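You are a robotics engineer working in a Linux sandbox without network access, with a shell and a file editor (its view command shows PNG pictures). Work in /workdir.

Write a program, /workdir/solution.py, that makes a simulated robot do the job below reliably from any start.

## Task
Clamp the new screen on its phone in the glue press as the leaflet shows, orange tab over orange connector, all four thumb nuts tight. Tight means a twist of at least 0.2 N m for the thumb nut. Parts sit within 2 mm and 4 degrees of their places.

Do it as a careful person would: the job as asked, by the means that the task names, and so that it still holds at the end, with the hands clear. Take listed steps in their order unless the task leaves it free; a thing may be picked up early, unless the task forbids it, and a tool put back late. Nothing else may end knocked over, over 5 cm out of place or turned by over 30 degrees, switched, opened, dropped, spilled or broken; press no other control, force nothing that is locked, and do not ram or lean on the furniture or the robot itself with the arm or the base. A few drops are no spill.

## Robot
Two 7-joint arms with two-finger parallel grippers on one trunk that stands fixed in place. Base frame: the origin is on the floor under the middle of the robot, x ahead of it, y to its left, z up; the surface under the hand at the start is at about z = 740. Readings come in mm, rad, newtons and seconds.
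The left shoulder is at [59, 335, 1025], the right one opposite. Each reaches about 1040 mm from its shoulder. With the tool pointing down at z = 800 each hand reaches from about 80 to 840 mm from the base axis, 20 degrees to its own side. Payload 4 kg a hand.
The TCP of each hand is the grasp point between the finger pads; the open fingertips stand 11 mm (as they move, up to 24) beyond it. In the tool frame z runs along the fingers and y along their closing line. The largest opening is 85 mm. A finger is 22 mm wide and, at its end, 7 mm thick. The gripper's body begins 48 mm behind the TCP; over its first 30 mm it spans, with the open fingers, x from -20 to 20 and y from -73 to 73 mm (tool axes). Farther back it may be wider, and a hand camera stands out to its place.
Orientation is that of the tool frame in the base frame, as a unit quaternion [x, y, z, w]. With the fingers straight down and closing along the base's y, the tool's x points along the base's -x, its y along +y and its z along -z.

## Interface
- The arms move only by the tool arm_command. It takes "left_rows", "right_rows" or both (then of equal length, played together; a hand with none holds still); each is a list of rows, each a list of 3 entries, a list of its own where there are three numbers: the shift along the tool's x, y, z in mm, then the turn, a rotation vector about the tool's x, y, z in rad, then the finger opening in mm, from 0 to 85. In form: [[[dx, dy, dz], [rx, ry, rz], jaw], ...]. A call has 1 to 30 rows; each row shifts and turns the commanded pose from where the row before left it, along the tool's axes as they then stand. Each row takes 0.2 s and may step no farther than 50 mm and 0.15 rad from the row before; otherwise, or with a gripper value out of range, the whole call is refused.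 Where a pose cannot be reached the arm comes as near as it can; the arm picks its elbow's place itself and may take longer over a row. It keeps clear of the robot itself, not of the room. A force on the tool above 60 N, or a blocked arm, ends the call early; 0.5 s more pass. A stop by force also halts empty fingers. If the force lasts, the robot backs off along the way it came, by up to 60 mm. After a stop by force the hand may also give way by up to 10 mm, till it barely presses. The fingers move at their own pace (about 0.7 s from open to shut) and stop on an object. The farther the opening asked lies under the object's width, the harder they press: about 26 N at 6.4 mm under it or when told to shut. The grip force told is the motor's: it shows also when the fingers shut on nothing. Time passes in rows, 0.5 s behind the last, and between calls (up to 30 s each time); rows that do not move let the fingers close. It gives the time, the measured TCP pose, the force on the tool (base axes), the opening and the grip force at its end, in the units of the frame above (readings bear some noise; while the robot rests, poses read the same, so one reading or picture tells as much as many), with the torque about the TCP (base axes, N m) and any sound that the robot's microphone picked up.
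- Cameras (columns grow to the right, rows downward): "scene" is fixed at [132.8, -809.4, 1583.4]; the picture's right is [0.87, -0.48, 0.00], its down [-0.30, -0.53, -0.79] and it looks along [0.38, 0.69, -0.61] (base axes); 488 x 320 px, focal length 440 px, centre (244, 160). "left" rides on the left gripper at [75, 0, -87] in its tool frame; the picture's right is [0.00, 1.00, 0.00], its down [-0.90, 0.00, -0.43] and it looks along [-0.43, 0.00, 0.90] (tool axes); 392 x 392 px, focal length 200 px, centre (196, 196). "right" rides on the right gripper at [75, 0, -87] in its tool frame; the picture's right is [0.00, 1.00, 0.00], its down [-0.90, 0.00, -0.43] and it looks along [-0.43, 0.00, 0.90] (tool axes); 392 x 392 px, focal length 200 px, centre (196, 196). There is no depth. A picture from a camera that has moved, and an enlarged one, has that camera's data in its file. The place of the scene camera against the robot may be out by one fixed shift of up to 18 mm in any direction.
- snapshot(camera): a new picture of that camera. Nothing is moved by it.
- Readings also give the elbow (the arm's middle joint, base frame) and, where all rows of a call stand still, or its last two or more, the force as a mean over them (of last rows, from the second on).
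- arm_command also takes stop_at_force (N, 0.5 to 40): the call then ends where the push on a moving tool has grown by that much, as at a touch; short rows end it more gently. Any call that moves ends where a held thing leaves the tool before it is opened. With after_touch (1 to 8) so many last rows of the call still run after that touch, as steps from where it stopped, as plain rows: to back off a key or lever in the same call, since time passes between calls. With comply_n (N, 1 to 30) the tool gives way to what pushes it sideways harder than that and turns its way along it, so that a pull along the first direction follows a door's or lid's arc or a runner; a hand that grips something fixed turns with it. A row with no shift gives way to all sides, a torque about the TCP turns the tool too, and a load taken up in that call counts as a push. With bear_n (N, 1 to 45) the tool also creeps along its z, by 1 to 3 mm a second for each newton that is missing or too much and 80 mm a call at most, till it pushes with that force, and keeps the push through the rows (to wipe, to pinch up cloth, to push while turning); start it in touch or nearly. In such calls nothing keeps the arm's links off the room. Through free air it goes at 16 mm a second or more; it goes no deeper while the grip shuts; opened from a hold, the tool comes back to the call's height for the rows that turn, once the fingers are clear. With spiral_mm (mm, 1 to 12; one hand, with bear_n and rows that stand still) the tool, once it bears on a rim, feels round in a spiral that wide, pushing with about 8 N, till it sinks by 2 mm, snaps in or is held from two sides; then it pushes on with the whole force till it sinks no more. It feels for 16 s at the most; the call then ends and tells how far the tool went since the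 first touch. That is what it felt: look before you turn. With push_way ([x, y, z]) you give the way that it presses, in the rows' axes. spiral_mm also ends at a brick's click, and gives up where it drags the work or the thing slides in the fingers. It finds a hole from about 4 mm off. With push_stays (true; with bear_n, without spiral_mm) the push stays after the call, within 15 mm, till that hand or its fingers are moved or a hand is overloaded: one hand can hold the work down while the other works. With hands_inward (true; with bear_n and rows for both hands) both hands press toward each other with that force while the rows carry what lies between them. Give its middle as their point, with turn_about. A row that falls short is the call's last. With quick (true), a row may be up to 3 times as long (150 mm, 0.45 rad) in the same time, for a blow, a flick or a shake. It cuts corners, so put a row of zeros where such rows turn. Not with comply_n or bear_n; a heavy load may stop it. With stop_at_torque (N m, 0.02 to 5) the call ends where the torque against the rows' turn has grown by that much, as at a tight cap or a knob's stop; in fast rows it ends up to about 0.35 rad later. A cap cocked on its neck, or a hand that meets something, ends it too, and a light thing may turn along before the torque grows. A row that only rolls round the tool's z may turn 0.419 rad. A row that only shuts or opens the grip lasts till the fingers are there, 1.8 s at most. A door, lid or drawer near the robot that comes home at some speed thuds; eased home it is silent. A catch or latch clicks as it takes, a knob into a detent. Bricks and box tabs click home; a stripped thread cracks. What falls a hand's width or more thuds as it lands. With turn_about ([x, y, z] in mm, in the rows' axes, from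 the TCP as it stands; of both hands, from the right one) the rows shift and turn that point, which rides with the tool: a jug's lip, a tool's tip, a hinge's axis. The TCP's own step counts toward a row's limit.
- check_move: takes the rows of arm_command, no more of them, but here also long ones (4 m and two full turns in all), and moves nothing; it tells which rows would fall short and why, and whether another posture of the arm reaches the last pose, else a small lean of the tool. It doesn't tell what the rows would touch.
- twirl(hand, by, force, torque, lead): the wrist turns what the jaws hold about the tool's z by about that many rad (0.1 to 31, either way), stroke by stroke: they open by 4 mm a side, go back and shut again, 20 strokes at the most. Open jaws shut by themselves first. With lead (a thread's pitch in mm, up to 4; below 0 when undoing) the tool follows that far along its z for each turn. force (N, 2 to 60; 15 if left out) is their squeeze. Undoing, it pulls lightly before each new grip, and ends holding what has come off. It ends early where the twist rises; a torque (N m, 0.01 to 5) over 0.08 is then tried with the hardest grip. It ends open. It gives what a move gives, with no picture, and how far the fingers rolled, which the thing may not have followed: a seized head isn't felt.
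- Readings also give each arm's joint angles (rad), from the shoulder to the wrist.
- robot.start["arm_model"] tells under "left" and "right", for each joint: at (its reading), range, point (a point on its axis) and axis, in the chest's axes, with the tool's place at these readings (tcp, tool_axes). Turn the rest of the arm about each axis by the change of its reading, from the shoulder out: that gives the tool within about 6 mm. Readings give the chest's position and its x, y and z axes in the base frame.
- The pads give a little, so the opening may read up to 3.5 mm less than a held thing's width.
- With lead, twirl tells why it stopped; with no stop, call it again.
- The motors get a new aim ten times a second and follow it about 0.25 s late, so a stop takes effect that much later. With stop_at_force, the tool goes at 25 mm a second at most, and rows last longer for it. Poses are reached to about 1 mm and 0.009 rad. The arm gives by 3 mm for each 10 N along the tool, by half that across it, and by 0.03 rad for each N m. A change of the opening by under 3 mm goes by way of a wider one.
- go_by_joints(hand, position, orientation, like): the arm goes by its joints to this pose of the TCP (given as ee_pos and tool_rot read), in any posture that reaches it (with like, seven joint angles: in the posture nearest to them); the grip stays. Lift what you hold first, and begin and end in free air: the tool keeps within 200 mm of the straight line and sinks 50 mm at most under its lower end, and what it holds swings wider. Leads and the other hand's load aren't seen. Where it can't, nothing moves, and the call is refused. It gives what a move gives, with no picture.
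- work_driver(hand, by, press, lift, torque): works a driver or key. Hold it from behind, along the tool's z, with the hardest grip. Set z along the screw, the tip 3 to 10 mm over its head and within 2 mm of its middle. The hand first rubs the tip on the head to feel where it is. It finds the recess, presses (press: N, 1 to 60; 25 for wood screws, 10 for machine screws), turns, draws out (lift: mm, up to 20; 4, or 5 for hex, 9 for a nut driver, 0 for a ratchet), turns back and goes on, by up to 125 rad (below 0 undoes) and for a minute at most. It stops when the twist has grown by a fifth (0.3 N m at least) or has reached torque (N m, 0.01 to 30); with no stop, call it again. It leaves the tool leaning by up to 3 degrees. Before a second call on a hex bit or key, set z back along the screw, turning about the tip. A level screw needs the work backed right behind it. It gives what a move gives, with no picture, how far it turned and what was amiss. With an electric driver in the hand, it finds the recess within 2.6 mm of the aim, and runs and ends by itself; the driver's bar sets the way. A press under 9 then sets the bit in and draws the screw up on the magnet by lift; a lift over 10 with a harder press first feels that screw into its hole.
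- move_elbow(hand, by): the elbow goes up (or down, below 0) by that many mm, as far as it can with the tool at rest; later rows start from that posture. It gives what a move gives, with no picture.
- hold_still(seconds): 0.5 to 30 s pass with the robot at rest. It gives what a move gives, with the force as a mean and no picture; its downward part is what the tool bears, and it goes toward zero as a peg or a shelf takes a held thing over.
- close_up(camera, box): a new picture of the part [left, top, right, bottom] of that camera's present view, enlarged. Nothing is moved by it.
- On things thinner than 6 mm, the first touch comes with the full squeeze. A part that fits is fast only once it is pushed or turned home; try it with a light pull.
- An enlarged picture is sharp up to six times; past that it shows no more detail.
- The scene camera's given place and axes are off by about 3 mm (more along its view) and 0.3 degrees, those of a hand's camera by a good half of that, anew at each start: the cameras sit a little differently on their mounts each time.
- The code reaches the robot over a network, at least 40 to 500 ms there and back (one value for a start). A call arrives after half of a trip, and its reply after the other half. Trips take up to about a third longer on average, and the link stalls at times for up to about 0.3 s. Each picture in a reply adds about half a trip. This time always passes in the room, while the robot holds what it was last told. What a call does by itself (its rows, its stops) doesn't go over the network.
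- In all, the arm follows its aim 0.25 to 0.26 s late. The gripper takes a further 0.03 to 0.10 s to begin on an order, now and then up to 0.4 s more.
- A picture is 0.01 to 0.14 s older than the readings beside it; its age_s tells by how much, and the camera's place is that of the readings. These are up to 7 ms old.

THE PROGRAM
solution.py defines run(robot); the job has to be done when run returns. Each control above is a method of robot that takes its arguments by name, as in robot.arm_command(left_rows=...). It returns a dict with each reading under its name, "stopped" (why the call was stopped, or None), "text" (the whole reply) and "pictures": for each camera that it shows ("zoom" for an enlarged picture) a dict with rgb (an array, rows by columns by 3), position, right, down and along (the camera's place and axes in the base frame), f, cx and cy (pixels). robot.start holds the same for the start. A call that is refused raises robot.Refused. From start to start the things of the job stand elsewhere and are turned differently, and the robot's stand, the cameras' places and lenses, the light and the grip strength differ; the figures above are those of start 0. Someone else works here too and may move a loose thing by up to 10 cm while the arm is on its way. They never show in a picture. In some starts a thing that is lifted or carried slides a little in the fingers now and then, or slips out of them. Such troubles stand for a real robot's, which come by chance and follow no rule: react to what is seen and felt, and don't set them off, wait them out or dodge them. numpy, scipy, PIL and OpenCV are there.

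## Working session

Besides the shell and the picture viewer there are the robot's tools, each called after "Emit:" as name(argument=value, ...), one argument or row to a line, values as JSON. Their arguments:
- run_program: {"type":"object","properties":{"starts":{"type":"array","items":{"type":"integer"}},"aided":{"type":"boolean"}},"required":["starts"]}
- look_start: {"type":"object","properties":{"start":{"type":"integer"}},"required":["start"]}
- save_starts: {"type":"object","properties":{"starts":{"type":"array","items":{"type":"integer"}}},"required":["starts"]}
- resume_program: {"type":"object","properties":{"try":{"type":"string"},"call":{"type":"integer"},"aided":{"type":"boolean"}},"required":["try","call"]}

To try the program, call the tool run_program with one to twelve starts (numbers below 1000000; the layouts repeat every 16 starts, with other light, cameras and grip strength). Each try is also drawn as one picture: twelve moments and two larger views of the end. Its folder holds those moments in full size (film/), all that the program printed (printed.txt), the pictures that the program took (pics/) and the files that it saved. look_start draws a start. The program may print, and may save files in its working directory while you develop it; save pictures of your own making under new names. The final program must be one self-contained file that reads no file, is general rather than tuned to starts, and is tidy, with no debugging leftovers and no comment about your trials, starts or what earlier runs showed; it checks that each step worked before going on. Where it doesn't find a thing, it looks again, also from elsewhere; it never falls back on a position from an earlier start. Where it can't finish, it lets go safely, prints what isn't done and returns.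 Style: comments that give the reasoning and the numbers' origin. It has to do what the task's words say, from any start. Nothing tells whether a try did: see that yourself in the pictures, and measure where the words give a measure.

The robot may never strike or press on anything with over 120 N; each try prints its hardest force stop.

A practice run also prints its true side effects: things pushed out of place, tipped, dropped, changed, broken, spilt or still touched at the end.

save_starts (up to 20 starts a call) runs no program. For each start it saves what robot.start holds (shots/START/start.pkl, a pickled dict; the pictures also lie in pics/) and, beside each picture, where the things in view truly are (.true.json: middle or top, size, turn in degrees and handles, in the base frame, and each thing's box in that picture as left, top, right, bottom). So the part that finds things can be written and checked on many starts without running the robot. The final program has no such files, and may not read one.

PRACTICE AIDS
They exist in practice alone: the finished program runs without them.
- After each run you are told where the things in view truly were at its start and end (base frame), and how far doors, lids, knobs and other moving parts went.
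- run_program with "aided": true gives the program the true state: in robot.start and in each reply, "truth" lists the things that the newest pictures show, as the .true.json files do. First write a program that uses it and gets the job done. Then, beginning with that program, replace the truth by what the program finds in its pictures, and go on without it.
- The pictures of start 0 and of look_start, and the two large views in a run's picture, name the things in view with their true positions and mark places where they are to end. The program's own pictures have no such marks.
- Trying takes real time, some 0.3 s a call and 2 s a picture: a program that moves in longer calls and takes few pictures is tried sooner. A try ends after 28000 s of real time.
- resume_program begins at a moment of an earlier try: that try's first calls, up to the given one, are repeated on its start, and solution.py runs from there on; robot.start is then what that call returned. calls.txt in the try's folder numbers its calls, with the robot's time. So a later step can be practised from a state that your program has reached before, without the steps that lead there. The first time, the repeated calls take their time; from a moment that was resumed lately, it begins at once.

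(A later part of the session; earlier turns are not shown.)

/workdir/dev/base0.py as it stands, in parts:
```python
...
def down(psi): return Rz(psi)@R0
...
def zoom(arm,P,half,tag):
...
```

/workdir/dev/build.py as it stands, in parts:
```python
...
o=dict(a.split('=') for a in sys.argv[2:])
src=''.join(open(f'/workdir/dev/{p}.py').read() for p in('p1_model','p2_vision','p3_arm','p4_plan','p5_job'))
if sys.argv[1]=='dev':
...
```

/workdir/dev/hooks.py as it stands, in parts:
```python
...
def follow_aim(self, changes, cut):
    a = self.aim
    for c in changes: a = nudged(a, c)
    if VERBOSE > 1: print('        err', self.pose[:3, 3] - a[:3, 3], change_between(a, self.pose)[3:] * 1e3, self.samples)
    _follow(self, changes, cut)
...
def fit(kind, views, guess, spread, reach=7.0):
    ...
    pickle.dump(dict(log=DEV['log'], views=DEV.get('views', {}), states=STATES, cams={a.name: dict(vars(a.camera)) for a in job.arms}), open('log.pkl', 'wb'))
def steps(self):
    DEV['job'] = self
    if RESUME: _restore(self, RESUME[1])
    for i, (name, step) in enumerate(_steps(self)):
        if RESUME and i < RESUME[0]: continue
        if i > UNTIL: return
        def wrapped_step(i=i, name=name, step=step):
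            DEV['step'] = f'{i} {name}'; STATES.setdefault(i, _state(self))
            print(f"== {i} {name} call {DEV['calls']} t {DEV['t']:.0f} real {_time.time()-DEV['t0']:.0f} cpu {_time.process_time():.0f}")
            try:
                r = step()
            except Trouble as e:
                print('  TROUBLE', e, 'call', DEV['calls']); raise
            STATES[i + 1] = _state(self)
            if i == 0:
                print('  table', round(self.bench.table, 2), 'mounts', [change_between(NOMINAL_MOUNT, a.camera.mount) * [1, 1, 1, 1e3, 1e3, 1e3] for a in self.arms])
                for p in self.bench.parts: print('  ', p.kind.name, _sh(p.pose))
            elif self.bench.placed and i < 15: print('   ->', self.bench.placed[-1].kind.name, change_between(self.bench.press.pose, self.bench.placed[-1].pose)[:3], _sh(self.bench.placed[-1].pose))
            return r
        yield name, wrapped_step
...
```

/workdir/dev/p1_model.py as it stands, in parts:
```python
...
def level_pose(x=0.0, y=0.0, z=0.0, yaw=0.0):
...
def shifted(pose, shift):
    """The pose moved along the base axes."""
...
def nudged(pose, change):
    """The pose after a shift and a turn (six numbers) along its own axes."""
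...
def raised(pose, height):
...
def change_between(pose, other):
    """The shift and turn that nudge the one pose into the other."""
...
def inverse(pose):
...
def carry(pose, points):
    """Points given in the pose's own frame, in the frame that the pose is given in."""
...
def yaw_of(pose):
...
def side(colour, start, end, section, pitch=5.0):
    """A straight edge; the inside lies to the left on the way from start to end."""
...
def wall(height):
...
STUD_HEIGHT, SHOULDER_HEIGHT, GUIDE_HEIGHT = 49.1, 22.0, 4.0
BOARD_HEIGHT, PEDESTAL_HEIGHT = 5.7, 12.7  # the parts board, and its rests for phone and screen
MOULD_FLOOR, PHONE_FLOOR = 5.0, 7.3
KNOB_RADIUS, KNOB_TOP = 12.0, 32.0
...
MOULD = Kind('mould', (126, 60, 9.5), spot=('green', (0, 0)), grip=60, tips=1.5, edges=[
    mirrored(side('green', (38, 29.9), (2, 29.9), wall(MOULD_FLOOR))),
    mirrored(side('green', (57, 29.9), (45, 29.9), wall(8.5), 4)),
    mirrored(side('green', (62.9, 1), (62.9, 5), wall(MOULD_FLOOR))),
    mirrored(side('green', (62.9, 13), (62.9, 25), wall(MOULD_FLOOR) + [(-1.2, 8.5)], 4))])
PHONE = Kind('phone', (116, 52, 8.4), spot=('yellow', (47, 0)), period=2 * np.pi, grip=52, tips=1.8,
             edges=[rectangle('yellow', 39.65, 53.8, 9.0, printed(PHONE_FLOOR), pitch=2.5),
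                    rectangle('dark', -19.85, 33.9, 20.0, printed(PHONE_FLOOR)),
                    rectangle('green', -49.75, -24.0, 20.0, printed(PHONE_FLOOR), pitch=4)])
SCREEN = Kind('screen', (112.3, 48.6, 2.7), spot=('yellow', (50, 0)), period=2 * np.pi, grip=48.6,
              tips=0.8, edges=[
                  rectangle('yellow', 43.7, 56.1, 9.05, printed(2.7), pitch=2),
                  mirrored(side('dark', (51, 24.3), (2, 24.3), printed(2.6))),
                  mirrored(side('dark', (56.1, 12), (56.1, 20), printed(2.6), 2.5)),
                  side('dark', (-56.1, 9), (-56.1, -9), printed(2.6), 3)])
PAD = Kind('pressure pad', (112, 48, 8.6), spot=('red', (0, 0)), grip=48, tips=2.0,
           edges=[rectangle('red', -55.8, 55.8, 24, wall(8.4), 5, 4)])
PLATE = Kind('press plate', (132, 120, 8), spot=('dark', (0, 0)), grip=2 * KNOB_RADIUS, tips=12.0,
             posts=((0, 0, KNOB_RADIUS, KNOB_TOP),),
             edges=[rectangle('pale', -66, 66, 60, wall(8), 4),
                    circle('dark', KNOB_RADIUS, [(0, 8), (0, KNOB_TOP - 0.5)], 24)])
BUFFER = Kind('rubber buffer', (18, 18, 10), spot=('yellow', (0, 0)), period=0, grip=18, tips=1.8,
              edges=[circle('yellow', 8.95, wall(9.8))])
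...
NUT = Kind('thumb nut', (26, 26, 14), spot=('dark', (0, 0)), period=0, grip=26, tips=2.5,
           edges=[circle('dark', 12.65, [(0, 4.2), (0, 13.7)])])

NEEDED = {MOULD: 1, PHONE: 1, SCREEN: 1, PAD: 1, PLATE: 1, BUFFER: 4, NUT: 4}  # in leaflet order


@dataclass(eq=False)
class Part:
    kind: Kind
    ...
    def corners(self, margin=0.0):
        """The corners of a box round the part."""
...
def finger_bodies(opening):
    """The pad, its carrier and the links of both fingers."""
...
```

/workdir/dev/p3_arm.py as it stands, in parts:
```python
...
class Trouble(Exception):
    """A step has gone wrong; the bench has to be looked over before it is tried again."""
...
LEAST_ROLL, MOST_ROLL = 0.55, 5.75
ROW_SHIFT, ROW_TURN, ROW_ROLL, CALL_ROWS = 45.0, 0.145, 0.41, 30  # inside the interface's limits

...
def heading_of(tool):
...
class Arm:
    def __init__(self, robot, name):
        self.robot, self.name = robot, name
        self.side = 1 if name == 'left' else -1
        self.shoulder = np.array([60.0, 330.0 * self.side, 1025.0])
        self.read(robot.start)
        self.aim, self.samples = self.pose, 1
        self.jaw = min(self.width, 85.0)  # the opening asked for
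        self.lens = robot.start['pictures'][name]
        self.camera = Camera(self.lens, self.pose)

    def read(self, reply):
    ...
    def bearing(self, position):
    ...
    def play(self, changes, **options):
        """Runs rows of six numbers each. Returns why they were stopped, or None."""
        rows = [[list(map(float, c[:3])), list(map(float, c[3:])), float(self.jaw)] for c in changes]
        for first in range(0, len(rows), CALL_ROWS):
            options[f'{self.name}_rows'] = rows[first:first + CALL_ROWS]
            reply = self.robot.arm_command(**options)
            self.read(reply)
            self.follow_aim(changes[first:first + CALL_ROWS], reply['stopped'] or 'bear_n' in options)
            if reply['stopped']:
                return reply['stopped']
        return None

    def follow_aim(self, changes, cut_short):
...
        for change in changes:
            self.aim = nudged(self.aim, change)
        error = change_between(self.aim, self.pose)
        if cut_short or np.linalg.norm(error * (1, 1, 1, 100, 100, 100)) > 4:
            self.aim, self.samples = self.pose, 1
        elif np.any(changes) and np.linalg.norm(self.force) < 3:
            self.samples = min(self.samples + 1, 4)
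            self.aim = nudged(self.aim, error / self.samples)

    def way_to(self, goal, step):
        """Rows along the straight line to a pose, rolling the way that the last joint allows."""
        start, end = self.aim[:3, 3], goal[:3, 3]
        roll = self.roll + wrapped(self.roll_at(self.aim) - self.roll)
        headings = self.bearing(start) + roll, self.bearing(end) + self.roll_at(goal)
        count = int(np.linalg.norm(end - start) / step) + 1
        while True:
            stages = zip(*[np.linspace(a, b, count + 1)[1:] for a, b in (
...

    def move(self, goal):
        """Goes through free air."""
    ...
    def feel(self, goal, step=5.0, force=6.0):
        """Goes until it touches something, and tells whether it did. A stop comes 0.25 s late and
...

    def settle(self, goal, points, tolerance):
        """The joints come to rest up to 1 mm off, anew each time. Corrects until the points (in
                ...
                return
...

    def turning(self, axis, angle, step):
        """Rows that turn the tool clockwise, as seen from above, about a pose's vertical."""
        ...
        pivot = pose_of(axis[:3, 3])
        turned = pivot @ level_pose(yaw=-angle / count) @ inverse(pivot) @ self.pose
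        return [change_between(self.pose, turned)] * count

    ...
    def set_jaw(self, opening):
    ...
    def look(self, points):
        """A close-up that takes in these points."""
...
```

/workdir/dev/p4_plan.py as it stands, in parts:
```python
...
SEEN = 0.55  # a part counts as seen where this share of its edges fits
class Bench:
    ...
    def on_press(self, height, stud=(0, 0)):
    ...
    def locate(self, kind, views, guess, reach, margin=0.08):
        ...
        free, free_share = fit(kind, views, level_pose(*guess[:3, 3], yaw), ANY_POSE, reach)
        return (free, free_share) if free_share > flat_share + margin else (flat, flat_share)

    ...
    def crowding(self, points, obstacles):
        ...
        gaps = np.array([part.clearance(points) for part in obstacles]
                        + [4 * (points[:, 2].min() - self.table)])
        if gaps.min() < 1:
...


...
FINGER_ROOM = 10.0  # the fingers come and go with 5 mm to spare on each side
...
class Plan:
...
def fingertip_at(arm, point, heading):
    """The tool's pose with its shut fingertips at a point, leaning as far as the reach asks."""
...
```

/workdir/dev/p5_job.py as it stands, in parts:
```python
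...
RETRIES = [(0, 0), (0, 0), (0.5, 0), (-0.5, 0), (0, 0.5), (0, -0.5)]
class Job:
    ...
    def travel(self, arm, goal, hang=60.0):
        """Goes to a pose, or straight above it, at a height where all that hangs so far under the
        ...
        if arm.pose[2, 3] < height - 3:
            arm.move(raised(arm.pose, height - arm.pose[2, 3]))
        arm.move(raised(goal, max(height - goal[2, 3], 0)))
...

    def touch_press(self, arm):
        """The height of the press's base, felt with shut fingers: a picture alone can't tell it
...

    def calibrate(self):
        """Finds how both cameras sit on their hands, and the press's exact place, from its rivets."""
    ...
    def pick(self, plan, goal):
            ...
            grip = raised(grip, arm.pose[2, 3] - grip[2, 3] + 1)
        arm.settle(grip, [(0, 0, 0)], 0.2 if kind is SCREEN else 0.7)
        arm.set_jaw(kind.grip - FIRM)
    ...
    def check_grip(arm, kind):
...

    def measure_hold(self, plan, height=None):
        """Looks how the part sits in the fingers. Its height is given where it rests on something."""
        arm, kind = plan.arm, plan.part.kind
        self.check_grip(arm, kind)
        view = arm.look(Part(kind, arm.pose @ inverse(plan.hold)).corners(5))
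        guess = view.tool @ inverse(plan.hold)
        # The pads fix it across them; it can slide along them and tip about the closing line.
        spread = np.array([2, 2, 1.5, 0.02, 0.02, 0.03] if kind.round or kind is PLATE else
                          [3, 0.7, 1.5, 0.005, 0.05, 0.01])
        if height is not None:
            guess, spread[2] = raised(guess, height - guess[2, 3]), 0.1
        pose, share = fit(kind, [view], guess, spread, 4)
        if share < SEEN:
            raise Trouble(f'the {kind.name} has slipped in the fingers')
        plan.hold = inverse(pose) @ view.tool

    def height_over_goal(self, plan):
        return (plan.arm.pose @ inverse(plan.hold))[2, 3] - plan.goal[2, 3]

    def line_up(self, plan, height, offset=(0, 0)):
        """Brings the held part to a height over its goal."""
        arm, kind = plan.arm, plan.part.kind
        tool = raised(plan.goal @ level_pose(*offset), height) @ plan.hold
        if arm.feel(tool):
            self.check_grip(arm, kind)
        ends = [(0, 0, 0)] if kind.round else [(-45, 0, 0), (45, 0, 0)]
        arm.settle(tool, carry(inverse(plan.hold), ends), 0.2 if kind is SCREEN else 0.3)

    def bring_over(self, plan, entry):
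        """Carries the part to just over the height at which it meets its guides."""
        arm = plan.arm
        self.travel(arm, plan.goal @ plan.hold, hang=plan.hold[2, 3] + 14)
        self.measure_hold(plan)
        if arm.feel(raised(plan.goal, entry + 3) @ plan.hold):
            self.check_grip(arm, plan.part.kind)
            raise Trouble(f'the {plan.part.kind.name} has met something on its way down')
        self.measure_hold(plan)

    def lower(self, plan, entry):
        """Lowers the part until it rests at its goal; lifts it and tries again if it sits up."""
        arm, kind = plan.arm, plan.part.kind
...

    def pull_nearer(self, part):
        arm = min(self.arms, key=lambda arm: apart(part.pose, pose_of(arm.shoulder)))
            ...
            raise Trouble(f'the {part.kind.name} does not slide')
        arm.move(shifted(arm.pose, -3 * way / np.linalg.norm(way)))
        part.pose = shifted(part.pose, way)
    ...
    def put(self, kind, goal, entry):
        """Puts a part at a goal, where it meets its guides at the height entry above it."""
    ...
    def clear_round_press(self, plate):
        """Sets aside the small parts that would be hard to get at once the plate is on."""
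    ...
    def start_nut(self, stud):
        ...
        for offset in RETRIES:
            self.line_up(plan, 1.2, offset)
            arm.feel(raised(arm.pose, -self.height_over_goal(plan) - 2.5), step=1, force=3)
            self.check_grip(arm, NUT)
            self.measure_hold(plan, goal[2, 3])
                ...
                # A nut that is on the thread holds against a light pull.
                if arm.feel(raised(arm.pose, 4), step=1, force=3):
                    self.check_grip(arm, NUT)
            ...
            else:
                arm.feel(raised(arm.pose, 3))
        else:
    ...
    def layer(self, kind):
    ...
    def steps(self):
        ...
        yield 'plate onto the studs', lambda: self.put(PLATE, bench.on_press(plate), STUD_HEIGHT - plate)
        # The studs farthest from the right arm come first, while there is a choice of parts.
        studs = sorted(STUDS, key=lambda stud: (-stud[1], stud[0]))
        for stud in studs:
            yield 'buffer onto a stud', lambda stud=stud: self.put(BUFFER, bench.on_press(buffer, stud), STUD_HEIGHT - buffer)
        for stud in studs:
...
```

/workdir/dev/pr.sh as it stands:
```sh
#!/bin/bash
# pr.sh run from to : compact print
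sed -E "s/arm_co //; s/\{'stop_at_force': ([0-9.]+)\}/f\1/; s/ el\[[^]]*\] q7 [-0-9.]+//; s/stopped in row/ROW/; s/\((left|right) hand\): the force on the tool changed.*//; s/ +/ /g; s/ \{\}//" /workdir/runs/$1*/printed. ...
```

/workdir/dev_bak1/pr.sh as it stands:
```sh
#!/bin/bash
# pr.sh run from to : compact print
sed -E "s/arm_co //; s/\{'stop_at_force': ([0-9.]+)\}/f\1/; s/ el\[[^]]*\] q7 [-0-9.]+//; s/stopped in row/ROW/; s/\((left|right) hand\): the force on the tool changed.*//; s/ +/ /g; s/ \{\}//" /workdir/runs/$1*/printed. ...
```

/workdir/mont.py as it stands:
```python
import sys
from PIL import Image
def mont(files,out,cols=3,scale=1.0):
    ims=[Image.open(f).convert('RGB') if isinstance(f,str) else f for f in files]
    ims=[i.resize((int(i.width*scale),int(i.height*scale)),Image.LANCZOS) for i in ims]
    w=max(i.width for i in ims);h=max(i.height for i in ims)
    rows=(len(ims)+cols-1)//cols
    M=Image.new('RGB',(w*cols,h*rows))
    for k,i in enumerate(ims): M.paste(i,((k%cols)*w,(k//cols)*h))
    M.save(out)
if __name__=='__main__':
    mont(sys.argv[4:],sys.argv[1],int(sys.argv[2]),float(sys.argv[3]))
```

```bash
cd /workdir; grep -n "TOUCH\|CONTACT\|fit\|TROUBLE" runs/010*/printed.txt | cut -c1-170; bash dev/pr.sh 010 1 400 150 | sed -n '/plan screen/,/TOUCH/p' | head -70; cat runs/010*/calls.txt | tail -3
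```

```text
10:TOUCH middle x 667.63 682.7 y 90.28 112.32 z 764.71 764.82 [-0.9  0.3  1. ] True
17:TOUCH edge 21 x 681.04 696.1 y 89.15 111.19 z 764.81 764.92 [-0.6  0.4  0.6] True
24:TOUCH edge 23.2 x 682.84 697.9 y 89.35 111.39 z 764.71 764.82 [-0.1  0.7  1.1] True
31:TOUCH edge 24 x 683.67 698.73 y 89.38 111.42 z 764.59 764.74 [-0.5  0.4  0.8] True
38:TOUCH edge 24.6 x 683.74 698.8 y 90.05 112.09 z 764.81 764.92 [0.1 1.2 1.2] True
45:TOUCH edge 25.2 x 684.83 699.9 y 88.68 110.72 z 764.81 764.92 [-0.3  0.3  0.2] True
52:TOUCH edge 26 x 686.3 701.37 y 89.28 111.32 z 764.71 764.82 [-0.5  0.   0.3] True
59:TOUCH edge 28 x 687.7 702.76 y 89.71 111.75 z 765.41 765.52 [-1.3 -0.2  0.7] True
66:TOUCH edge -24 x 651.0 666.07 y 88.78 110.82 z 764.91 765.02 [-0.1 -0.1  1.1] True
73:TOUCH edge -27 x 647.9 662.96 y 89.31 111.35 z 764.71 764.82 [0.3 0.7 1.2] True
80:TOUCH connector x 666.27 681.33 y 48.41 70.46 z 764.7 764.83 [-0.2 -0.6  1.1] True
87:TOUCH end -y x 666.87 681.93 y 40.41 62.45 z 766.05 766.27 [-0.7 -0.3  1.2] True
94:TOUCH end +y x 667.7 682.83 y 138.66 160.74 z 765.91 766.02 [ 0.3 -0.9  1.3] True
104:   fit screen v[160] [549.81 315.66 752.42] yaw -90.35 tilt [-0. -0.] share 1.00 moved [0.68 0.11 0.  ]
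108:   fit screen v[160, 162] [549.86 315.59 752.41] yaw -90.35 tilt [-0. -0.] share 1.00 moved [0.07 0.05 0.  ]
109:   fit screen v[162] [549.91 315.46 752.44] yaw -90.35 tilt [-0.02 -0.06] share 1.00 moved [0.12 0.05 0.03]
130:   fit screen v[173] [675.49  99.46 815.14] yaw -90.43 tilt [ 0.26 -0.07] share 0.92 moved [ 0.09 -0.22 -0.04]
135:CONTACT [674.73  99.71 766.17] yaw -89.95 tilt [-0.14  0.24] tips 766.1775598854396 phone [674.78 100.47 757.12] yaw -90.16 tilt [-0.05 -0.22]
140:   fit screen v[179] [675.21  99.22 765.9 ] yaw -90.58 tilt [-0.44  1.02] share 0.79 moved [1.25 0.44 1.48]
147:TOUCH screen (0, 0) x 667.92 683.08 y 89.38 111.49 z 767.3 767.43 [-0.1  0.1  1.4] True
154:TOUCH screen (14, 0) x 681.27 696.33 y 89.94 111.99 z 767.32 767.41 [-0.9 -0.6  1. ] True
161:TOUCH screen (-14, 0) x 653.56 668.71 y 88.95 111.05 z 767.31 767.42 [-0.2 -0.1  0.6] True
168:TOUCH screen (0, 40) x 667.05 682.08 y 129.05 151.07 z 767.28 767.45 [ 0.1 -0.1  1.4] True
175:TOUCH screen (0, -40) x 666.7 681.7 y 49.57 71.57 z 767.32 767.41 [-0.7  0.  -0.1] True
190:TOUCH screen (0, 0) x 666.67 681.8 y 89.29 111.38 z 767.44 767.49 [ 1.3 -0.1 -0.2] True
197:TOUCH screen (14, 0) x 681.3 696.36 y 89.14 111.19 z 767.18 767.35 [-0.2  1.   0.6] True
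204:TOUCH screen (-14, 0) x 653.7 668.76 y 89.18 111.22 z 767.34 767.39 [0.1 0.4 0.7] True
211:TOUCH screen (0, 40) x 667.8 682.87 y 130.15 152.19 z 767.28 767.45 [-0.5 -0.5  0.9] True
218:TOUCH screen (0, -40) x 667.04 682.1 y 49.88 71.92 z 767.44 767.49 [-0.1  0.5  1.2] True
223:   fit screen v[218] [675.56  99.99 766.02] yaw -90.19 tilt [-0.13 -1.06] share 0.79 moved [0.47 0.79 1.6 ]
 plan screen [549.7 316.33] left cost -0.46 lean 0 hold [-0. 0. 21.14] rolls 1.59 1.93
 #158 t250.2 l n2 p[674.7 150. 861.4] w59.1 g0.1 F[ 0. 0.6 -0.1] T[-0.02 -0.01 0.01] 
 err [-0.3 -0.1 0.59] [5.66 2.82 0.01] 2
 #159 t255.3 l n22 p[549.9 315.4 861.6] w59.1 g0.0 F[-0.8 -0.3 0.5] T[ 0. -0.01 0.02] 
 err [ 0.2 -0.93 0.79] [0.01 2.83 4.33] 3
 fit screen v[160] [549.81 315.66 752.42] yaw -90.35 tilt [-0. -0.] share 1.00 moved [0.68 0.11 0. ]
 plan screen [549.81 315.66] left cost -0.80 lean 0 hold [-0. 0. 21.14] rolls 1.59 1.93
 #161 t259.9 l n17 f6.0 p[550.1 316.1 779.9] w59.1 g0.0 F[ 0.1 0.1 -0.9] T[0.01 0. 0. ] 
 err [ 0.29 0.44 -0.36] [-1.41 1.42 0.98] 4
 fit screen v[160, 162] [549.86 315.59 752.41] yaw -90.35 tilt [-0. -0.] share 1.00 moved [0.07 0.05 0. ]
 fit screen v[162] [549.91 315.46 752.44] yaw -90.35 tilt [-0.02 -0.06] share 1.00 moved [0.12 0.05 0.03]
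 #163 t262.1 l n3 f4 p[550. 315.3 773.7] w59.1 g0.1 F[-0.1 0.3 -1. ] T[-0.02 -0.02 0.03] 
 err [ 0.14 -0.29 0.15] [-1.41 1.42 1.01] 4
 #164 t263.0 l n1 f6.0 p[550.1 315.3 773.8] w59.1 g0.1 F[-0.5 -0.8 -0.5] T[ 0.01 0. -0.03] 
 err [ 0.24 -0.29 0.25] [-1.41 1.42 1.01] 4
 #165 t263.9 l n1 f6.0 p[550.7 315.9 772.9] w59.1 g0.0 F[-0.3 0.4 0.1] T[-0.03 0. -0.01] 
 err [ 0.84 0.31 -0.65] [-1.41 1.42 1.01] 4
 #166 t264.8 l n1 f6.0 p[549.4 315.2 773.3] w59.1 g0.0 F[-0.4 0.2 -0.1] T[ 0.03 -0.01 0. ] 
 err [-0.46 -0.39 -0.25] [ 2.81 -5.66 -8.89] 4
 #167 t265.6 l n1 f6.0 p[550.2 316.2 773.5] w59.1 g0.0 F[-0.7 0.3 0. ] T[-0.01 0. -0.02] 
 err [ 0.34 0.61 -0.05] [ 2.81 -5.66 1.01] 4
 #168 t266.5 l n1 f6.0 p[550.1 316. 773.4] w59.1 g0.1 F[-0.1 -0.3 0.1] T[-0.01 0.02 0.05] 
 err [ 0.24 0.41 -0.15] [ 2.81 -5.66 1.01] 4
 #169 t267.4 l n1 f6.0 p[549.9 315.3 773.5] w59.1 g0.2 F[ 0. -0.9 -0.2] T[ 0.03 -0.02 -0.03] 
 err [ 0.04 -0.29 -0.05] [ 0.01 2.83 -0.4 ] 4
 #170 t268.5 l n1 p[549.8 315.3 773.5] w48.7 g20.5 F[ 0.1 -0.6 -0.3] T[ 0. -0.01 -0.03] 
 err [-0.07 -0.22 -0.04] [-1.41 0.71 -0.3 ] 4
 #171 t269.6 l n2 p[550. 315.8 836. ] w48.7 g21.2 F[ 0. 1.2 -2. ] T[-0.03 -0.02 0. ] 
 err [0.2 0.5 0.1] [ 0. 0. -0.] 4
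 #172 t271.4 l n6 p[676.1 100. 835.6] w48.7 g20.6 F[ 0.5 0.1 -1.3] T[-0.02 0.01 -0.05] 
 err [ 1.38 -0.18 -0.3 ] [-5.66 -2.83 3.25] 4
 fit screen v[173] [675.49 99.46 815.14] yaw -90.43 tilt [ 0.26 -0.07] share 0.92 moved [ 0.09 -0.22 -0.04]
 #174 t274.6 l n10 f6.0 p[675.5 100.5 790.1] w48.7 g20.7 F[ 0.6 -0.7 0.1] T[ 0.01 -0.02 -0.03] 
 err [0.61 0.23 0.55] [ 2.47 4.2 -3.61] 4
 #176 t277.1 l n9 f2.5 p[674.8 99.6 787.3] w48.7 g20.8 F[ 0.3 0.3 -0.5] T[ 0.04 0.02 -0.01] ROW 8 
 err [-0.09 -0.67 3.75] [ 2.47 4.2 -3.61] 4
CONTACT [674.73 99.71 766.17] yaw -89.95 tilt [-0.14 0.24] tips 766.1775598854396 phone [674.78 100.47 757.12] yaw -90.16 tilt [-0.05 -0.22]
 #177 t278.2 l n1 p[674.7 99.6 787.2] w57.2 g0.0 F[0. 0.1 0. ] T[ 0.02 -0.03 0.01] 
 err [-0.1 0. -0.1] [ 0. -0. 0.] 1
 #178 t279.1 l n1 p[674.1 100.1 798.8] w57.2 g0.1 F[-1.1 -0.2 -0.7] T[ 0. 0.01 -0.01] 
 err [-0.7 0.5 -0.5] [ 0. -0. 0.] 1
 fit screen v[179] [675.21 99.22 765.9 ] yaw -90.58 tilt [-0.44 1.02] share 0.79 moved [1.25 0.44 1.48]
 #182 t281.4 l n1 p[674.5 100.1 799. ] w0.0 g19.8 F[ 0.3 -0.6 0.3] T[0.02 0. 0.02] 
 err [ 0.05 0.25 -0.05] [ 0. -0. 0.] 2
 #183 t286.6 l n22 f6.0 p[674.8 100.4 794.6] w0.0 g20.2 F[0.2 0.3 0.6] T[ 0.04 -0.03 0. ] 
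 err [ 0.02 -0.07 -0.66] [0.01 5.65 4.26] 2
 #184 t288.9 l n13 f2.5 p[675.5 100.3 791.4] w0.0 g16.1 F[-0.1 0.1 1.4] T[0.02 0. 0.04] ROW 8 
 err [ 0.72 -0.17 5.14] [0.01 5.65 4.26] 3
TOUCH screen (0, 0) x 667.92 683.08 y 89.38 111.49 z 767.3 767.43 [-0.1 0.1 1.4] True
219 361.9 s arm_command
220 363.0 s arm_command
221 366.4 s arm_command
```

```bash
cd /workdir; ls runs/010*/pics/*.png; python3 - <<'E'
import sys,glob; sys.path.insert(0,'dev')
from mont import mont
from PIL import Image
import numpy as np
fs=sorted(glob.glob('runs/010*/pics/*zoom.png'))
def g(f): return Image.fromarray((255*(np.array(Image.open(f).convert('RGB'))/255)**.7).astype('uint8'))
mont([g(f) for f in fs[-6:]],'pics/m1.png',3,1)
E
```

```text
runs/010_start0/pics/141_zoom.png
runs/010_start0/pics/191_zoom.png
runs/010_start0/pics/193_zoom.png
runs/010_start0/pics/205_zoom.png
runs/010_start0/pics/207_zoom.png
runs/010_start0/pics/212_zoom.png
runs/010_start0/pics/213_zoom.png
runs/010_start0/pics/214_zoom.png
runs/010_start0/pics/255_zoom.png
```

View /workdir/pics/m1.png

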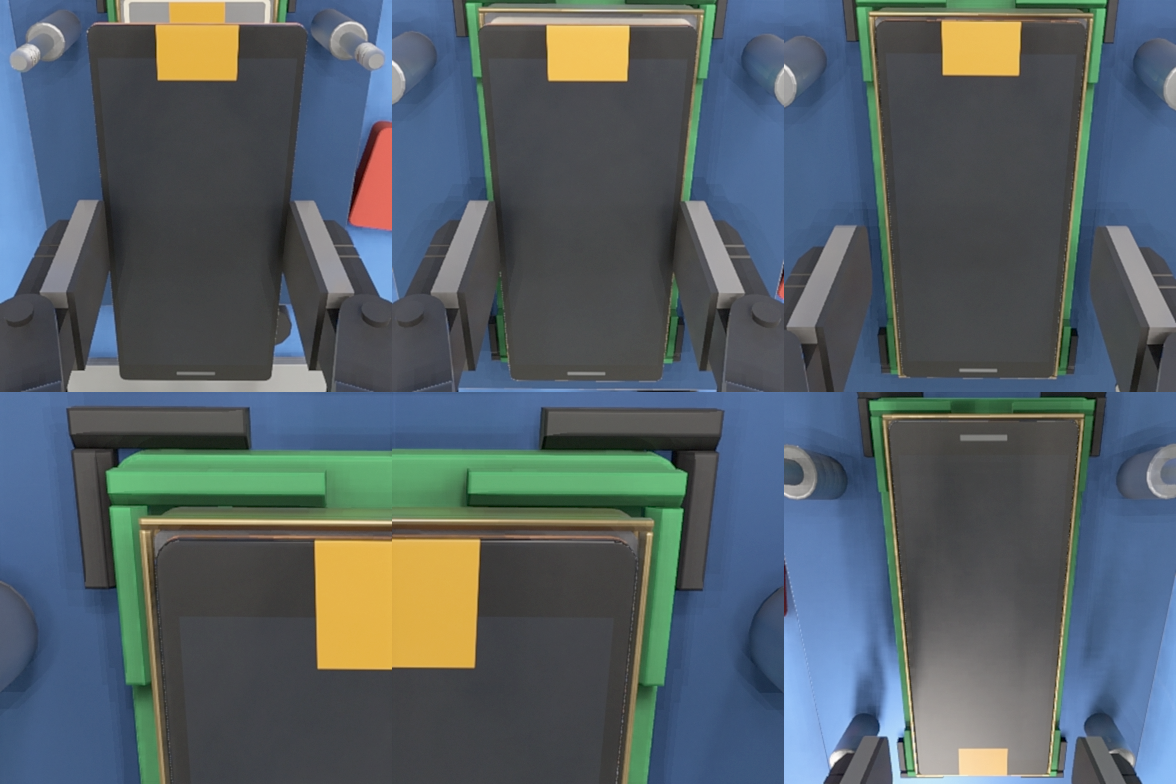

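```bash
cd /workdir; bash dev/pr.sh 009 1 60 160 | grep -n "w0.0\|table" ; grep -o "stopped in row.*" runs/007*/printed.txt | head -2; sed -n 1,39p dev/t4.py; cat dev/layouts.py
```

```text
16: #26 t53.6 l n2 p[675.7 100.3 861.7] w0.0 g19.5 F[-0.6 0.2 0.6] T[-0.05 -0.05 -0.01] 
17: #27 t57.6 l n16 f6.0 p[675.3 99. 782. ] w0.0 g19.5 F[ 0.2 -1. -0.1] T[-0.04 0. -0.04] 
18: #28 t59.7 l n21 f3 p[675.5 99.1 775.8] w0.0 g19.5 F[-0.4 -0.1 0.7] T[0.02 0.03 0.01] ROW 7 
41: table 739.71 mounts [array([-0.36, -1.06, 1.79, 2.33, -1.09, 0.11]), array([ 0.7 , -1.88, 0.66, 2.59, -0.87, 3.51])]
stopped in row 7 (left hand): the force on the tool changed by as much as was asked; the commanded pose now lies on the row's line, as far along as the tool got | {}
# planner on the true layouts
import sys,pickle,time; sys.path.insert(0,'.'); sys.path.insert(0,'dev')
exec(''.join(open(f'dev/{p}.py').read() for p in('p1_model','p2_vision','p3_arm','p4_plan')))
from layouts import layout
np.set_printoptions(precision=1,suppress=True,linewidth=170)
K={'phone mould':MOULD,'open phone':PHONE,'replacement screen':SCREEN,'pressure pad':PAD,'press plate':PLATE,'rubber buffer':BUFFER,'thumb nut':NUT,'screen parts board':BOARD}
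PR=[(675,100),(625,150),(675,100),(625,100),(625,50),(725,50),(625,50),(675,100),(625,50),(675,50),(625,50),(625,50),(675,100),(525,50),(625,50),(675,100)]
class R: pass
def tell(p):
    if p is None: return 'NONE'
    pk=p.part.pose@p.hold
    return f'{p.arm.name[0]}{np.degrees(np.linalg.norm(lean_of(p.hold))):.0f}/{p.cost:.1f}'
for n in range(16):
    r=R(); r.start=pickle.load(open(f'shots/{n}/start.pkl','rb'))
    arms=[Arm(r,h) for h in('left','right')]
    b=Bench(); b.press=Part(PRESS,level_pose(*PR[n],752,-np.pi/2)); b.room=np.full(MAP_SIZE,100.); b.bare=b.room
    for t in layout(n):
        if t['name'] in K:
            k=K[t['name']]; z={PHONE:752.7,SCREEN:752.7}.get(k,745.7 if t['foot_top_z'][0]>743 else 740)
            if t['tilt']: z=746
            p=Part(k,level_pose(*t['centre'][:2],z,-np.pi/2 if k.round else np.radians(t['yaw'])))
            if k is BOARD: b.board=p
            else: b.loose.append(p)
    t0=time.time(); out=[]
    for k,h in((MOULD,0),(PHONE,5),(SCREEN,12.3),(PAD,15),(PLATE,23.6)):
        part=[p for p in b.loose if p.kind is k][0]
        pl=best_plan(b,arms,part,b.on_press(h)); out.append(k.name[-5:]+':'+tell(pl))
        b.loose.remove(part); part.pose=b.on_press(h); b.placed.append(part)
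    for k,h in((BUFFER,31.6),(NUT,49.1)):
        for stud in sorted(STUDS,key=lambda s:-apart(b.on_press(0,s),pose_of(arms[1].shoulder))):
            pls=[best_plan(b,arms,p,b.on_press(h,stud)) for p in b.loose if p.kind is k]
            ok=[p for p in pls if p]
            if ok: pl=min(ok,key=lambda p:p.cost); part=pl.part; out.append(k.name[-3:]+':'+tell(pl))
            else:
                part=[p for p in b.loose if p.kind is k][0]; spot=b.free_spot(k)
                pl=best_plan(b,arms,part,spot); out.append(f'{k.name[-3:]}{part.pose[:2,3]}RELAY '+tell(pl)); part.pose=spot
                out.append(tell(best_plan(b,arms,part,b.on_press(h,stud))))
            b.loose.remove(part); part.pose=b.on_press(h,stud); b.placed.append(part)
    print(n,' '.join(out),round(time.time()-t0,1))
import json,glob
def layout(n):
    seen=[]
    for cam in('scene','left','right'):
        for t in json.load(open(f'/workdir/shots/{n}/pics/000_{cam}.true.json'))['things']:
            if not any(s['name']==t['name'] and s['centre']==t['centre'] for s in seen): seen.append(t)
    return seen
if __name__=='__main__':
    ab={'phone mould':'M','open phone':'Ph','replacement screen':'S','pressure pad':'Pad','press plate':'Pl','rubber buffer':'b','thumb nut':'n','screen parts board':'B'}
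    for n in range(16):
        print(n,' '.join(f"{ab.get(t['name'],t['name'])}({t['centre'][0]:.0f},{t['centre'][1]:.0f}"+(f",{t['yaw']:.0f}" if ab.get(t['name']) not in('b','n') else '')+(f",T{t['tilt']}" if t['tilt'] else '')+(f",z{t['foot_top_z'][0]:.0f}" if t['foot_top_z'][0]!=740 and ab.get(t['name']) not in('Ph','S') else '')+')' for t in sorted(layout(n),key=lambda t:t['name']) if t['name'] in ab))
```

```bash
cd /workdir; cat > dev/ed.py <<'E'
def edit(p, *pairs):
    p='/workdir/dev/'+p+'.py'; s=open(p).read()
    for a,b in zip(pairs[::2],pairs[1::2]):
        assert s.count(a)==1,(p,s.count(a),a[:80])
        s=s.replace(a,b)
    open(p,'w').write(s)
def between(p,start,end,new):
    p='/workdir/dev/'+p+'.py'; s=open(p).read()
    assert s.count(start)==1,(p,s.count(start),start)
    i=s.index(start); j=s.index(end,i+1) if end else len(s)
    open(p,'w').write(s[:i]+new+s[j:])
E
python3 - <<'E'
import sys; sys.path.insert(0,'dev')
from ed import *
edit('p1_model',"MOULD_FLOOR, PHONE_FLOOR = 5.0, 7.3","MOULD_FLOOR, PHONE_FLOOR = 5.5, 7.3",
"(2, 29.9), wall(MOULD_FLOOR))","(2, 29.9), wall(5))","(62.9, 5), wall(MOULD_FLOOR))","(62.9, 5), wall(5))","wall(MOULD_FLOOR) + [","wall(5) + [",
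"(116, 52, 8.4)","(116, 52, 8.6)","(112.3, 48.6, 2.7)","(113, 49, 2.6)","grip=48.6,\n              tips=0.8","grip=49,\n              tips=-0.4")
between('p3_arm',"    def follow_aim","    def way_to",'''    def follow_aim(self, changes, stopped):
        """Rows move the commanded pose, which no reading tells. The tool comes to rest about
        0.4 mm from it, anew after each move, so a running mean of that error estimates it."""
        def distance(aim):
            return np.linalg.norm(change_between(aim, self.pose) * (1, 1, 1, 100, 100, 100))

        way = []
        for change in changes:
            way += [nudged(self.aim, share * change) for share in np.linspace(0, 1, 21)]
            self.aim = way[-1]
        if stopped:  # it then lies on the rows' line, as far along as the tool got
            self.aim = min(way, key=distance)
        if distance(self.aim) > 4:
            self.aim = self.pose
        elif np.any(changes) and not stopped and np.linalg.norm(self.force) < 3:
            self.aim = nudged(self.aim, change_between(self.aim, self.pose) / 4)

''')
edit('p3_arm',"self.aim, self.samples = self.pose, 1\n        self.jaw","self.aim = self.pose\n        self.jaw",
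"self.follow_aim(changes[first:first + CALL_ROWS], reply['stopped'] or 'bear_n' in options)",
"self.follow_aim(changes[first:first + CALL_ROWS], reply['stopped'])\n            if 'bear_n' in options:  # the commanded pose has crept along\n                self.aim = raised(self.aim, self.pose[2, 3] - self.aim[2, 3] - self.force[2] * GIVE)",
"ROW_SHIFT, ROW_TURN, ROW_ROLL, CALL_ROWS =","GIVE = 0.3  # mm a newton, along the tool\nROW_SHIFT, ROW_TURN, ROW_ROLL, CALL_ROWS =")
between('p3_arm',"    def settle","    def turning",'''    def rise(self, height):
        self.move(raised(self.aim, height))

    def touch_down(self, depth, force=3.0):
        """Sinks slowly by so much at most, and tells whether it touched something."""
        return self.feel(raised(self.aim, -depth), step=1, force=force)

    def settle(self, goal, points, tolerance):
        """Goes to the goal again and again, until it comes to rest with the points (in the tool's
        frame) within the tolerance of where the goal has them. Heights count half."""
        for attempt in range(12):
            off = (carry(self.pose, points) - carry(goal, points)) * (1, 1, 0.5)
            if np.linalg.norm(off, axis=1).max() < tolerance * (1 + attempt / 12):
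                return
            self.feel(goal, force=3)

''')
edit('p3_arm',"turned = pivot @ level_pose(yaw=-angle / count) @ inverse(pivot) @ self.pose\n        return [change_between(self.pose, turned)] * count",
"turned = pivot @ level_pose(yaw=-angle / count) @ inverse(pivot) @ self.aim\n        return [change_between(self.aim, turned)] * count")
edit('p4_plan',"[4 * (points[:, 2].min() - self.table)]","[4 * (points[:, 2].min() - self.table + 2)]",
"return (free, free_share) if free_share > flat_share + margin else (flat, flat_share)",
"sunk = Part(kind, free).corners()[:, 2].min() < self.table - 3\n        better = free_share > flat_share + margin and not sunk\n        return (free, free_share) if better else (flat, flat_share)")
edit('hooks',"change_between(a, self.pose)[3:] * 1e3, self.samples)","change_between(a, self.pose)[3:] * 1e3)")

edit('p5_job',"arm.move(raised(arm.pose, height - arm.pose[2, 3]))","arm.rise(height - arm.pose[2, 3])")
between('p5_job',"    def touch_press","    def calibrate",'''    def touch(self, arm, spot, heading):
        """The height of the surface at a spot, felt with shut fingers that start above it."""
        tool = fingertip_at(arm, spot, heading)
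        if arm.feel(raised(tool, 5)):
            arm.rise(4)
        if not arm.touch_down(20):
            raise Trouble('the press is not where it was seen')
        return min(carry(arm.pose, body.reshape(-1, 3))[:, 2].min() for body in finger_bodies(0))

    def touch_press(self, arm):
        """The height of the press's base: a picture alone can't tell it from a shift of the
        camera along its view."""
        spot = self.bench.press.pose[:3, 3]
        heading = arm.bearing(spot) + arm.roll
        arm.jaw = 0.0
        self.travel(arm, fingertip_at(arm, spot, heading))
        return self.touch(arm, spot, heading)

''')
edit('p5_job',"arm.settle(grip, [(0, 0, 0)], 0.2 if kind is SCREEN else 0.7)","arm.settle(grip, [(0, 0, 0)], 0.4 if kind is SCREEN else 0.8)")
between('p5_job',"    def measure_hold","    def pull_nearer",'''    def measure_hold(self, plan, height=None):
        """Looks how the part sits in the fingers. Its height is given where it rests on something."""
        arm, kind = plan.arm, plan.part.kind
        self.check_grip(arm, kind)
        view = arm.look(Part(kind, arm.pose @ inverse(plan.hold)).corners(5))
        guess = view.tool @ inverse(plan.hold)
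        # The pads fix it across them; it can slide along them and tip about the closing line.
        spread = np.array([2, 2, 1.5, 0.02, 0.02, 0.03] if kind.round or kind is PLATE else
                          [3, 0.7, 1.5, 0.005, 0.05, 0.01])
        if height is not None:
            guess, spread[2] = raised(guess, height - guess[2, 3]), 0.1
        pose, share = fit(kind, [view], guess, spread, 4)
        if share < SEEN:
            raise Trouble(f'the {kind.name} has slipped in the fingers')
        plan.hold = inverse(pose) @ view.tool

    def height_over_goal(self, plan):
        return (plan.arm.pose @ inverse(plan.hold))[2, 3] - plan.goal[2, 3]

    def line_up(self, plan, height, offset=(0, 0), tolerance=0.5):
        """Brings the held part to a height over its goal."""
        arm, kind = plan.arm, plan.part.kind
        tool = raised(plan.goal @ level_pose(*offset), height) @ plan.hold
        if arm.feel(tool):
            self.check_grip(arm, kind)
        ends = [(0, 0, 0)] if kind.round else [(-50, 0, 0), (50, 0, 0)]
        arm.settle(tool, carry(inverse(plan.hold), ends), tolerance)

    def bring_over(self, plan, entry):
        """Carries the part to just over the height at which it meets its guides. It is measured
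        in the fingers after the way there, and again after the way down. The screen's second look
        is taken higher, where its edges are still apart from the phone's."""
        arm, kind = plan.arm, plan.part.kind
        self.travel(arm, plan.goal @ plan.hold, hang=plan.hold[2, 3] + 14)
        self.measure_hold(plan)
        if arm.feel(raised(plan.goal, entry + (16 if kind is SCREEN else 3)) @ plan.hold):
            self.check_grip(arm, kind)
            raise Trouble(f'the {kind.name} has met something on its way down')
        self.measure_hold(plan)

    def lower(self, plan, entry):
        """Lowers the part until it rests at its goal; lifts it and tries again if it sits up."""
        arm, kind = plan.arm, plan.part.kind
        for offset in RETRIES:
            self.line_up(plan, entry + 1.2, offset)
            if not arm.touch_down(3.7):
                # It is in its guides now, where it may rub a little.
                arm.feel(raised(arm.aim, -self.height_over_goal(plan) - 3), step=1.5, force=6)
            self.check_grip(arm, kind)
            height = self.height_over_goal(plan)
            if kind is SCREEN and height < 3:
                # The fingertips stop on the phone's rim, and the screen drops the rest of the
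                # way; it has half a millimetre to spare on each side.
                return self.line_up(plan, height + 0.6, tolerance=0.3)
            if height < 1:
                return
            arm.feel(raised(arm.aim, max(entry + 2 - height, 1)))
            self.measure_hold(plan)
        raise Trouble(f'the {kind.name} does not go into its place')

    def let_go(self, plan):
        """Opens, draws back, and looks whether the part lies at its goal."""
        arm, part, kind = plan.arm, plan.part, plan.part.kind
        part.pose = arm.pose @ inverse(plan.hold)
        arm.set_jaw(kind.grip + FINGER_ROOM - 2)
        self.carrying = None
        arm.rise(kind.size[2] + 8)
        view = arm.look(part.corners(5))
        # The phone's rim confuses the screen's edges too much to tell its height.
        spread = (2, 2, 0.1, 1e-3, 1e-3, 0.03) if kind is SCREEN else (2, 2, 0.7, 0.01, 0.01, 0.03)
        pose, share = fit(kind, [view], plan.goal, spread, 3)
        if share < SEEN:
            raise Trouble(f'the {kind.name} is not seen in its place')
        part.pose = pose
        off = change_between(plan.goal, pose)
        return np.hypot(*off[:2]) < 1.4 and abs(off[2]) < 1.0 and np.linalg.norm(off[3:]) < 0.03

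    def seat_screen(self):
        """Feels at two opposite corners whether the screen lies inside the phone's rim. If an
        edge rides on the rim, 1.3 mm higher, it is rubbed lightly round until it drops in."""
        arm, screen = self.active, self.layer(SCREEN)
        seat = self.on_layer(PHONE, SCREEN_LEVEL)
        top = raised(seat, SCREEN.size[2])
        heading = heading_of(arm.pose)
        arm.set_jaw(0)
        for _ in range(4):
            heights = []
            for corner in ((40, 12, 0), (-40, -12, 0)):
                heights.append(self.touch(arm, carry(top, corner), heading))
                arm.rise(5)
            print('HEIGHTS', np.array(heights) - top[2, 3])
            if max(heights) < top[2, 3] + 0.65:
                screen.pose = seat
                return
            self.touch(arm, top[:3, 3], heading)
            turns = np.arange(27) * 0.8
            spiral = [level_pose(radius * np.cos(turn), radius * np.sin(turn), 0, radius * 0.008 * np.sin(2.3 * turn))
                      for radius, turn in zip(np.minimum(turns / 5, 2.5), turns)] + [np.eye(4)]
            poses = [top @ step @ inverse(top) @ arm.aim for step in spiral]
            arm.play([change_between(a, b) for a, b in zip(poses, poses[1:])], bear_n=4)
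            arm.rise(6)
        raise Trouble('the screen does not drop into the phone')

''')
edit('p5_job',"arm.move(shifted(arm.pose, -3 * way","arm.move(shifted(arm.aim, -3 * way",
"arm.feel(raised(arm.pose, -self.height_over_goal(plan) - 2.5), step=1, force=3)\n            self.check_grip(arm, NUT)","arm.touch_down(self.height_over_goal(plan) + 2.5)\n            self.check_grip(arm, NUT)",
"if arm.feel(raised(arm.pose, 4), step=1, force=3):","if arm.feel(raised(arm.aim, 5), step=1, force=7):",
"arm.feel(raised(arm.pose, 3))","arm.feel(raised(arm.aim, 3))",
"self.line_up(plan, 1.2, offset)\n            arm.touch","self.line_up(plan, 1.2, offset, 0.4)\n            arm.touch")
between('p5_job',"    def steps(self)","        # The studs farthest",'''    def on_layer(self, kind, level):
        """The place for a layer, aimed at the one below it as that was seen to lie."""
        below, press = self.layer(kind).pose, self.bench.press.pose
        turn = np.pi * (below[:2, 0] @ press[:2, 0] < 0)  # the mould may lie either way round
        return level_pose(*below[:2, 3], press[2, 3] + level, yaw_of(below) + turn)

    def steps(self):
        """The leaflet's steps, as (what is done, how)."""
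        bench = self.bench
        yield 'look the bench over', self.get_bearings
        yield 'mould into the press', lambda: self.put(MOULD, bench.on_press(0), GUIDE_HEIGHT)
        yield 'phone into the mould', lambda: self.put(PHONE, self.on_layer(MOULD, PHONE_LEVEL), MOULD.size[2] - MOULD_FLOOR)
        yield 'screen onto the phone', lambda: (self.put(SCREEN, self.on_layer(PHONE, SCREEN_LEVEL), 1.8), self.seat_screen())
        yield 'pad onto the screen', lambda: self.put(PAD, self.on_layer(SCREEN, PAD_LEVEL), 0)
        yield 'make room round the press', lambda: self.clear_round_press(Part(PLATE, bench.on_press(PLATE_LEVEL)))
        yield 'plate onto the studs', lambda: self.put(PLATE, bench.on_press(PLATE_LEVEL), STUD_HEIGHT - PLATE_LEVEL)
''')
edit('p5_job',"bench.on_press(buffer, stud), STUD_HEIGHT - buffer)","bench.on_press(BUFFER_LEVEL, stud), STUD_HEIGHT - BUFFER_LEVEL)")
edit('p1_model',"# in leaflet order\n","""# in leaflet order
# The heights of their undersides over the press's base.
PHONE_LEVEL, SCREEN_LEVEL, PAD_LEVEL, PLATE_LEVEL, BUFFER_LEVEL, NUT_LEVEL = np.cumsum(
    [MOULD_FLOOR, PHONE_FLOOR, SCREEN.size[2], PAD.size[2], PLATE.size[2], BUFFER.size[2]])
""")
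E
cat > dev/x2.py <<'E'
_lu = Job.line_up
def line_up(self, plan, height, offset=(0, 0), tolerance=0.5):
    if tolerance == 0.3:
        plan = Plan(0, plan.arm, plan.part, plan.hold, plan.goal @ level_pose(0.0, 1.0, 0, 0.012))
    _lu(self, plan, height, offset, tolerance)
Job.line_up = line_up
E
python3 dev/build.py dev v=1 resume=009:3 extra=dev/x2.py until=11
```

```text
resume /workdir/runs/009_start0 call 116
1682 lines
```

Emit:
resume_program(
  try="009_start0",
  call=116,
)

```text
start 0: the program ran to its end; ended at 423 s after 138 calls; force stops 0; side effects: none; picture: runs/011_start0/film.png
truly, at the start (base frame, mm): phone mould middle [782.0, 179.0, 748.0], turned -89.0 degrees; open phone middle [640.0, 315.0, 757.0], turned -90.0 degrees; replacement screen middle [550.0, 316.0, 754.0], turned -90.0 degrees; pressure pad middle [549.0, 129.0, 744.0], turned 171.0 degrees; press plate middle [683.0, -119.0, 756.0], turned -100.0 degrees; rubber buffer middle [592.0, -8.0, 745.0], turned -31.0 degrees; rubber buffer middle [546.0, 4.0, 745.0], turned 49.0 degrees; rubber buffer middle [646.0, -223.0, 745.0], turned 11.0 degrees; rubber buffer middle [541.0, 57.0, 745.0], turned 112.0 degrees; thumb nut middle [477.0, 202.0, 747.0], turned 96.0 degrees; thumb nut middle [641.0, 201.0, 747.0], turned -168.0 degrees; thumb nut middle [487.0, -241.0, 747.0], turned 176.0 degrees; thumb nut middle [671.0, -5.0, 747.0], turned -110.0 degrees; screen parts board middle [640.0, 315.0, 746.0], turned -90.0 degrees
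truly, at the end (base frame, mm): phone mould middle [675.0, 100.0, 757.0], turned -90.0 degrees; open phone middle [676.0, 99.0, 762.0], turned -90.0 degrees; replacement screen middle [679.0, 100.0, 767.0], turned -90.0 degrees; pressure pad middle [549.0, 129.0, 744.0], turned 171.0 degrees; press plate middle [683.0, -119.0, 756.0], turned -100.0 degrees; rubber buffer middle [592.0, -8.0, 745.0], turned -31.0 degrees; rubber buffer middle [546.0, 4.0, 745.0], turned 49.0 degrees; rubber buffer middle [646.0, -223.0, 745.0], turned 11.0 degrees; rubber buffer middle [541.0, 57.0, 745.0], turned 112.0 degrees; thumb nut middle [477.0, 202.0, 747.0], turned 96.0 degrees; thumb nut middle [641.0, 201.0, 747.0], turned -168.0 degrees; thumb nut middle [487.0, -241.0, 747.0], turned 176.0 degrees; thumb nut middle [671.0, -5.0, 747.0], turned -110.0 degrees; screen parts board middle [640.0, 315.0, 746.0], turned -90.0 degrees; loan phone middle [728.0, -425.0, 814.0], turned -90.0 degrees
68.5 g0.1 F[ 0.  -0.3  0.2] T[0.02 0.   0.  ] el[ 319.  264. 1348.] q7 -1.501  
    #243 t405.6 arm_co l n4 {} p[ 520.3  375.4 1039.8] w60.4 g0.1 F[ 0.1 -0.1 -0.4] T[ 0.01 -0.04 -0.01] el[ 221.  298. 1416.] q7 -1.279  
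    #246 t408.5 arm_co l n7 {} p[ 519.6   79.3 1038.9] w60.4 g0.0 F[ 0.2  0.  -0.8] T[ 0.01 -0.01  0.02] el[ 225.  191. 1382.] q7 -1.915  
    #249 t411.4 arm_co l n8 {} p[ 388.8  369.3 1001.2] w60.4 g0.0 F[-0.4 -0.2  0.7] T[ 0.   -0.02  0.03] el[ 108.  311. 1441.] q7 -1.97  
    #250 t413.8 arm_co r n8 {} p[ 519.3 -215.7 1038.7] w60.2 g0.1 F[ 0.7 -0.3 -0.5] T[ 0.   -0.05  0.  ] el[ 226. -306. 1411.] q7 1.297  
   fit pressure pad v[248, 247, 252] [548.7  129.31 739.71] yaw 170.88 tilt [-0. -0.] share 1.00 moved [ 0.95  0.18 -0.  ]
   fit press plate v[252, 248, 251] [ 681.57 -118.43  739.71] yaw 79.55 tilt [0. 0.] share 0.85 moved [-0.2   1.42 -0.01]
   fit rubber buffer v[252, 251, 247] [ 644.5  -223.01  739.71] yaw -90.16 tilt [-0.  0.] share 0.92 moved [-0.42 -0.64 -0.  ]
   fit rubber buffer v[248, 252, 251] [590.86  -7.17 739.71] yaw -90.16 tilt [-0.  0.] share 0.93 moved [-0.83 -0.14  0.  ]
   fit rubber buffer v[247, 248, 252] [545.71   4.26 739.71] yaw -90.16 tilt [-0.  0.] share 0.92 moved [ 0.41 -0.51 -0.  ]
   fit rubber buffer v[247, 248, 252] [540.23  57.11 739.71] yaw -90.16 tilt [-0.  0.] share 0.77 moved [-0.44  0.01 -0.  ]
   fit thumb nut v[247, 248, 244] [476.76 202.83 739.71] yaw -90.16 tilt [0. 0.] share 0.99 moved [ 0.44  0.58 -0.  ]
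   fit thumb nut v[248, 247, 245] [640.95 201.07 739.71] yaw -90.16 tilt [-0.  0.] share 0.90 moved [-0.57 -0.39 -0.  ]
   fit thumb nut v[248, 252, 251] [669.99  -3.96 739.71] yaw -90.16 tilt [ 0. -0.] share 0.78 moved [ 0.45  1.49 -0.  ]
   fit thumb nut v[251, 252, 247] [ 486.19 -239.87  739.71] yaw -90.16 tilt [-0.  0.] share 0.99 moved [ 2.54 -0.47 -0.  ]
== 3 screen onto the phone call 252 t 414 real 314 cpu 29
  TROUBLE no screen is found call 252
screen onto the phone: no screen is found
    #253 t419.7 arm_co r n1 {} p[ 519.3 -215.6 1038.6] w68.2 g0.1 F[-0.3 -0.6 -0.8] T[-0.01  0.04 -0.01] el[ 226. -306. 1411.] q7 1.297  
    #254 t422.8 arm_co r n8 {} p[ 349.8 -478.6  998.6] w68.2 g0.0 F[ 1.1 -0.1  0.7] T[ 0.    0.04 -0.01] el[  97. -345. 1443.] q7 1.356  
Not done: screen onto the phone; pad onto the screen; make room round the press; plate onto the studs; buffer onto a stud; buffer onto a stud; buffer onto a stud; buffer onto a stud; nut onto a stud
END call 254 t 423 real 321
```

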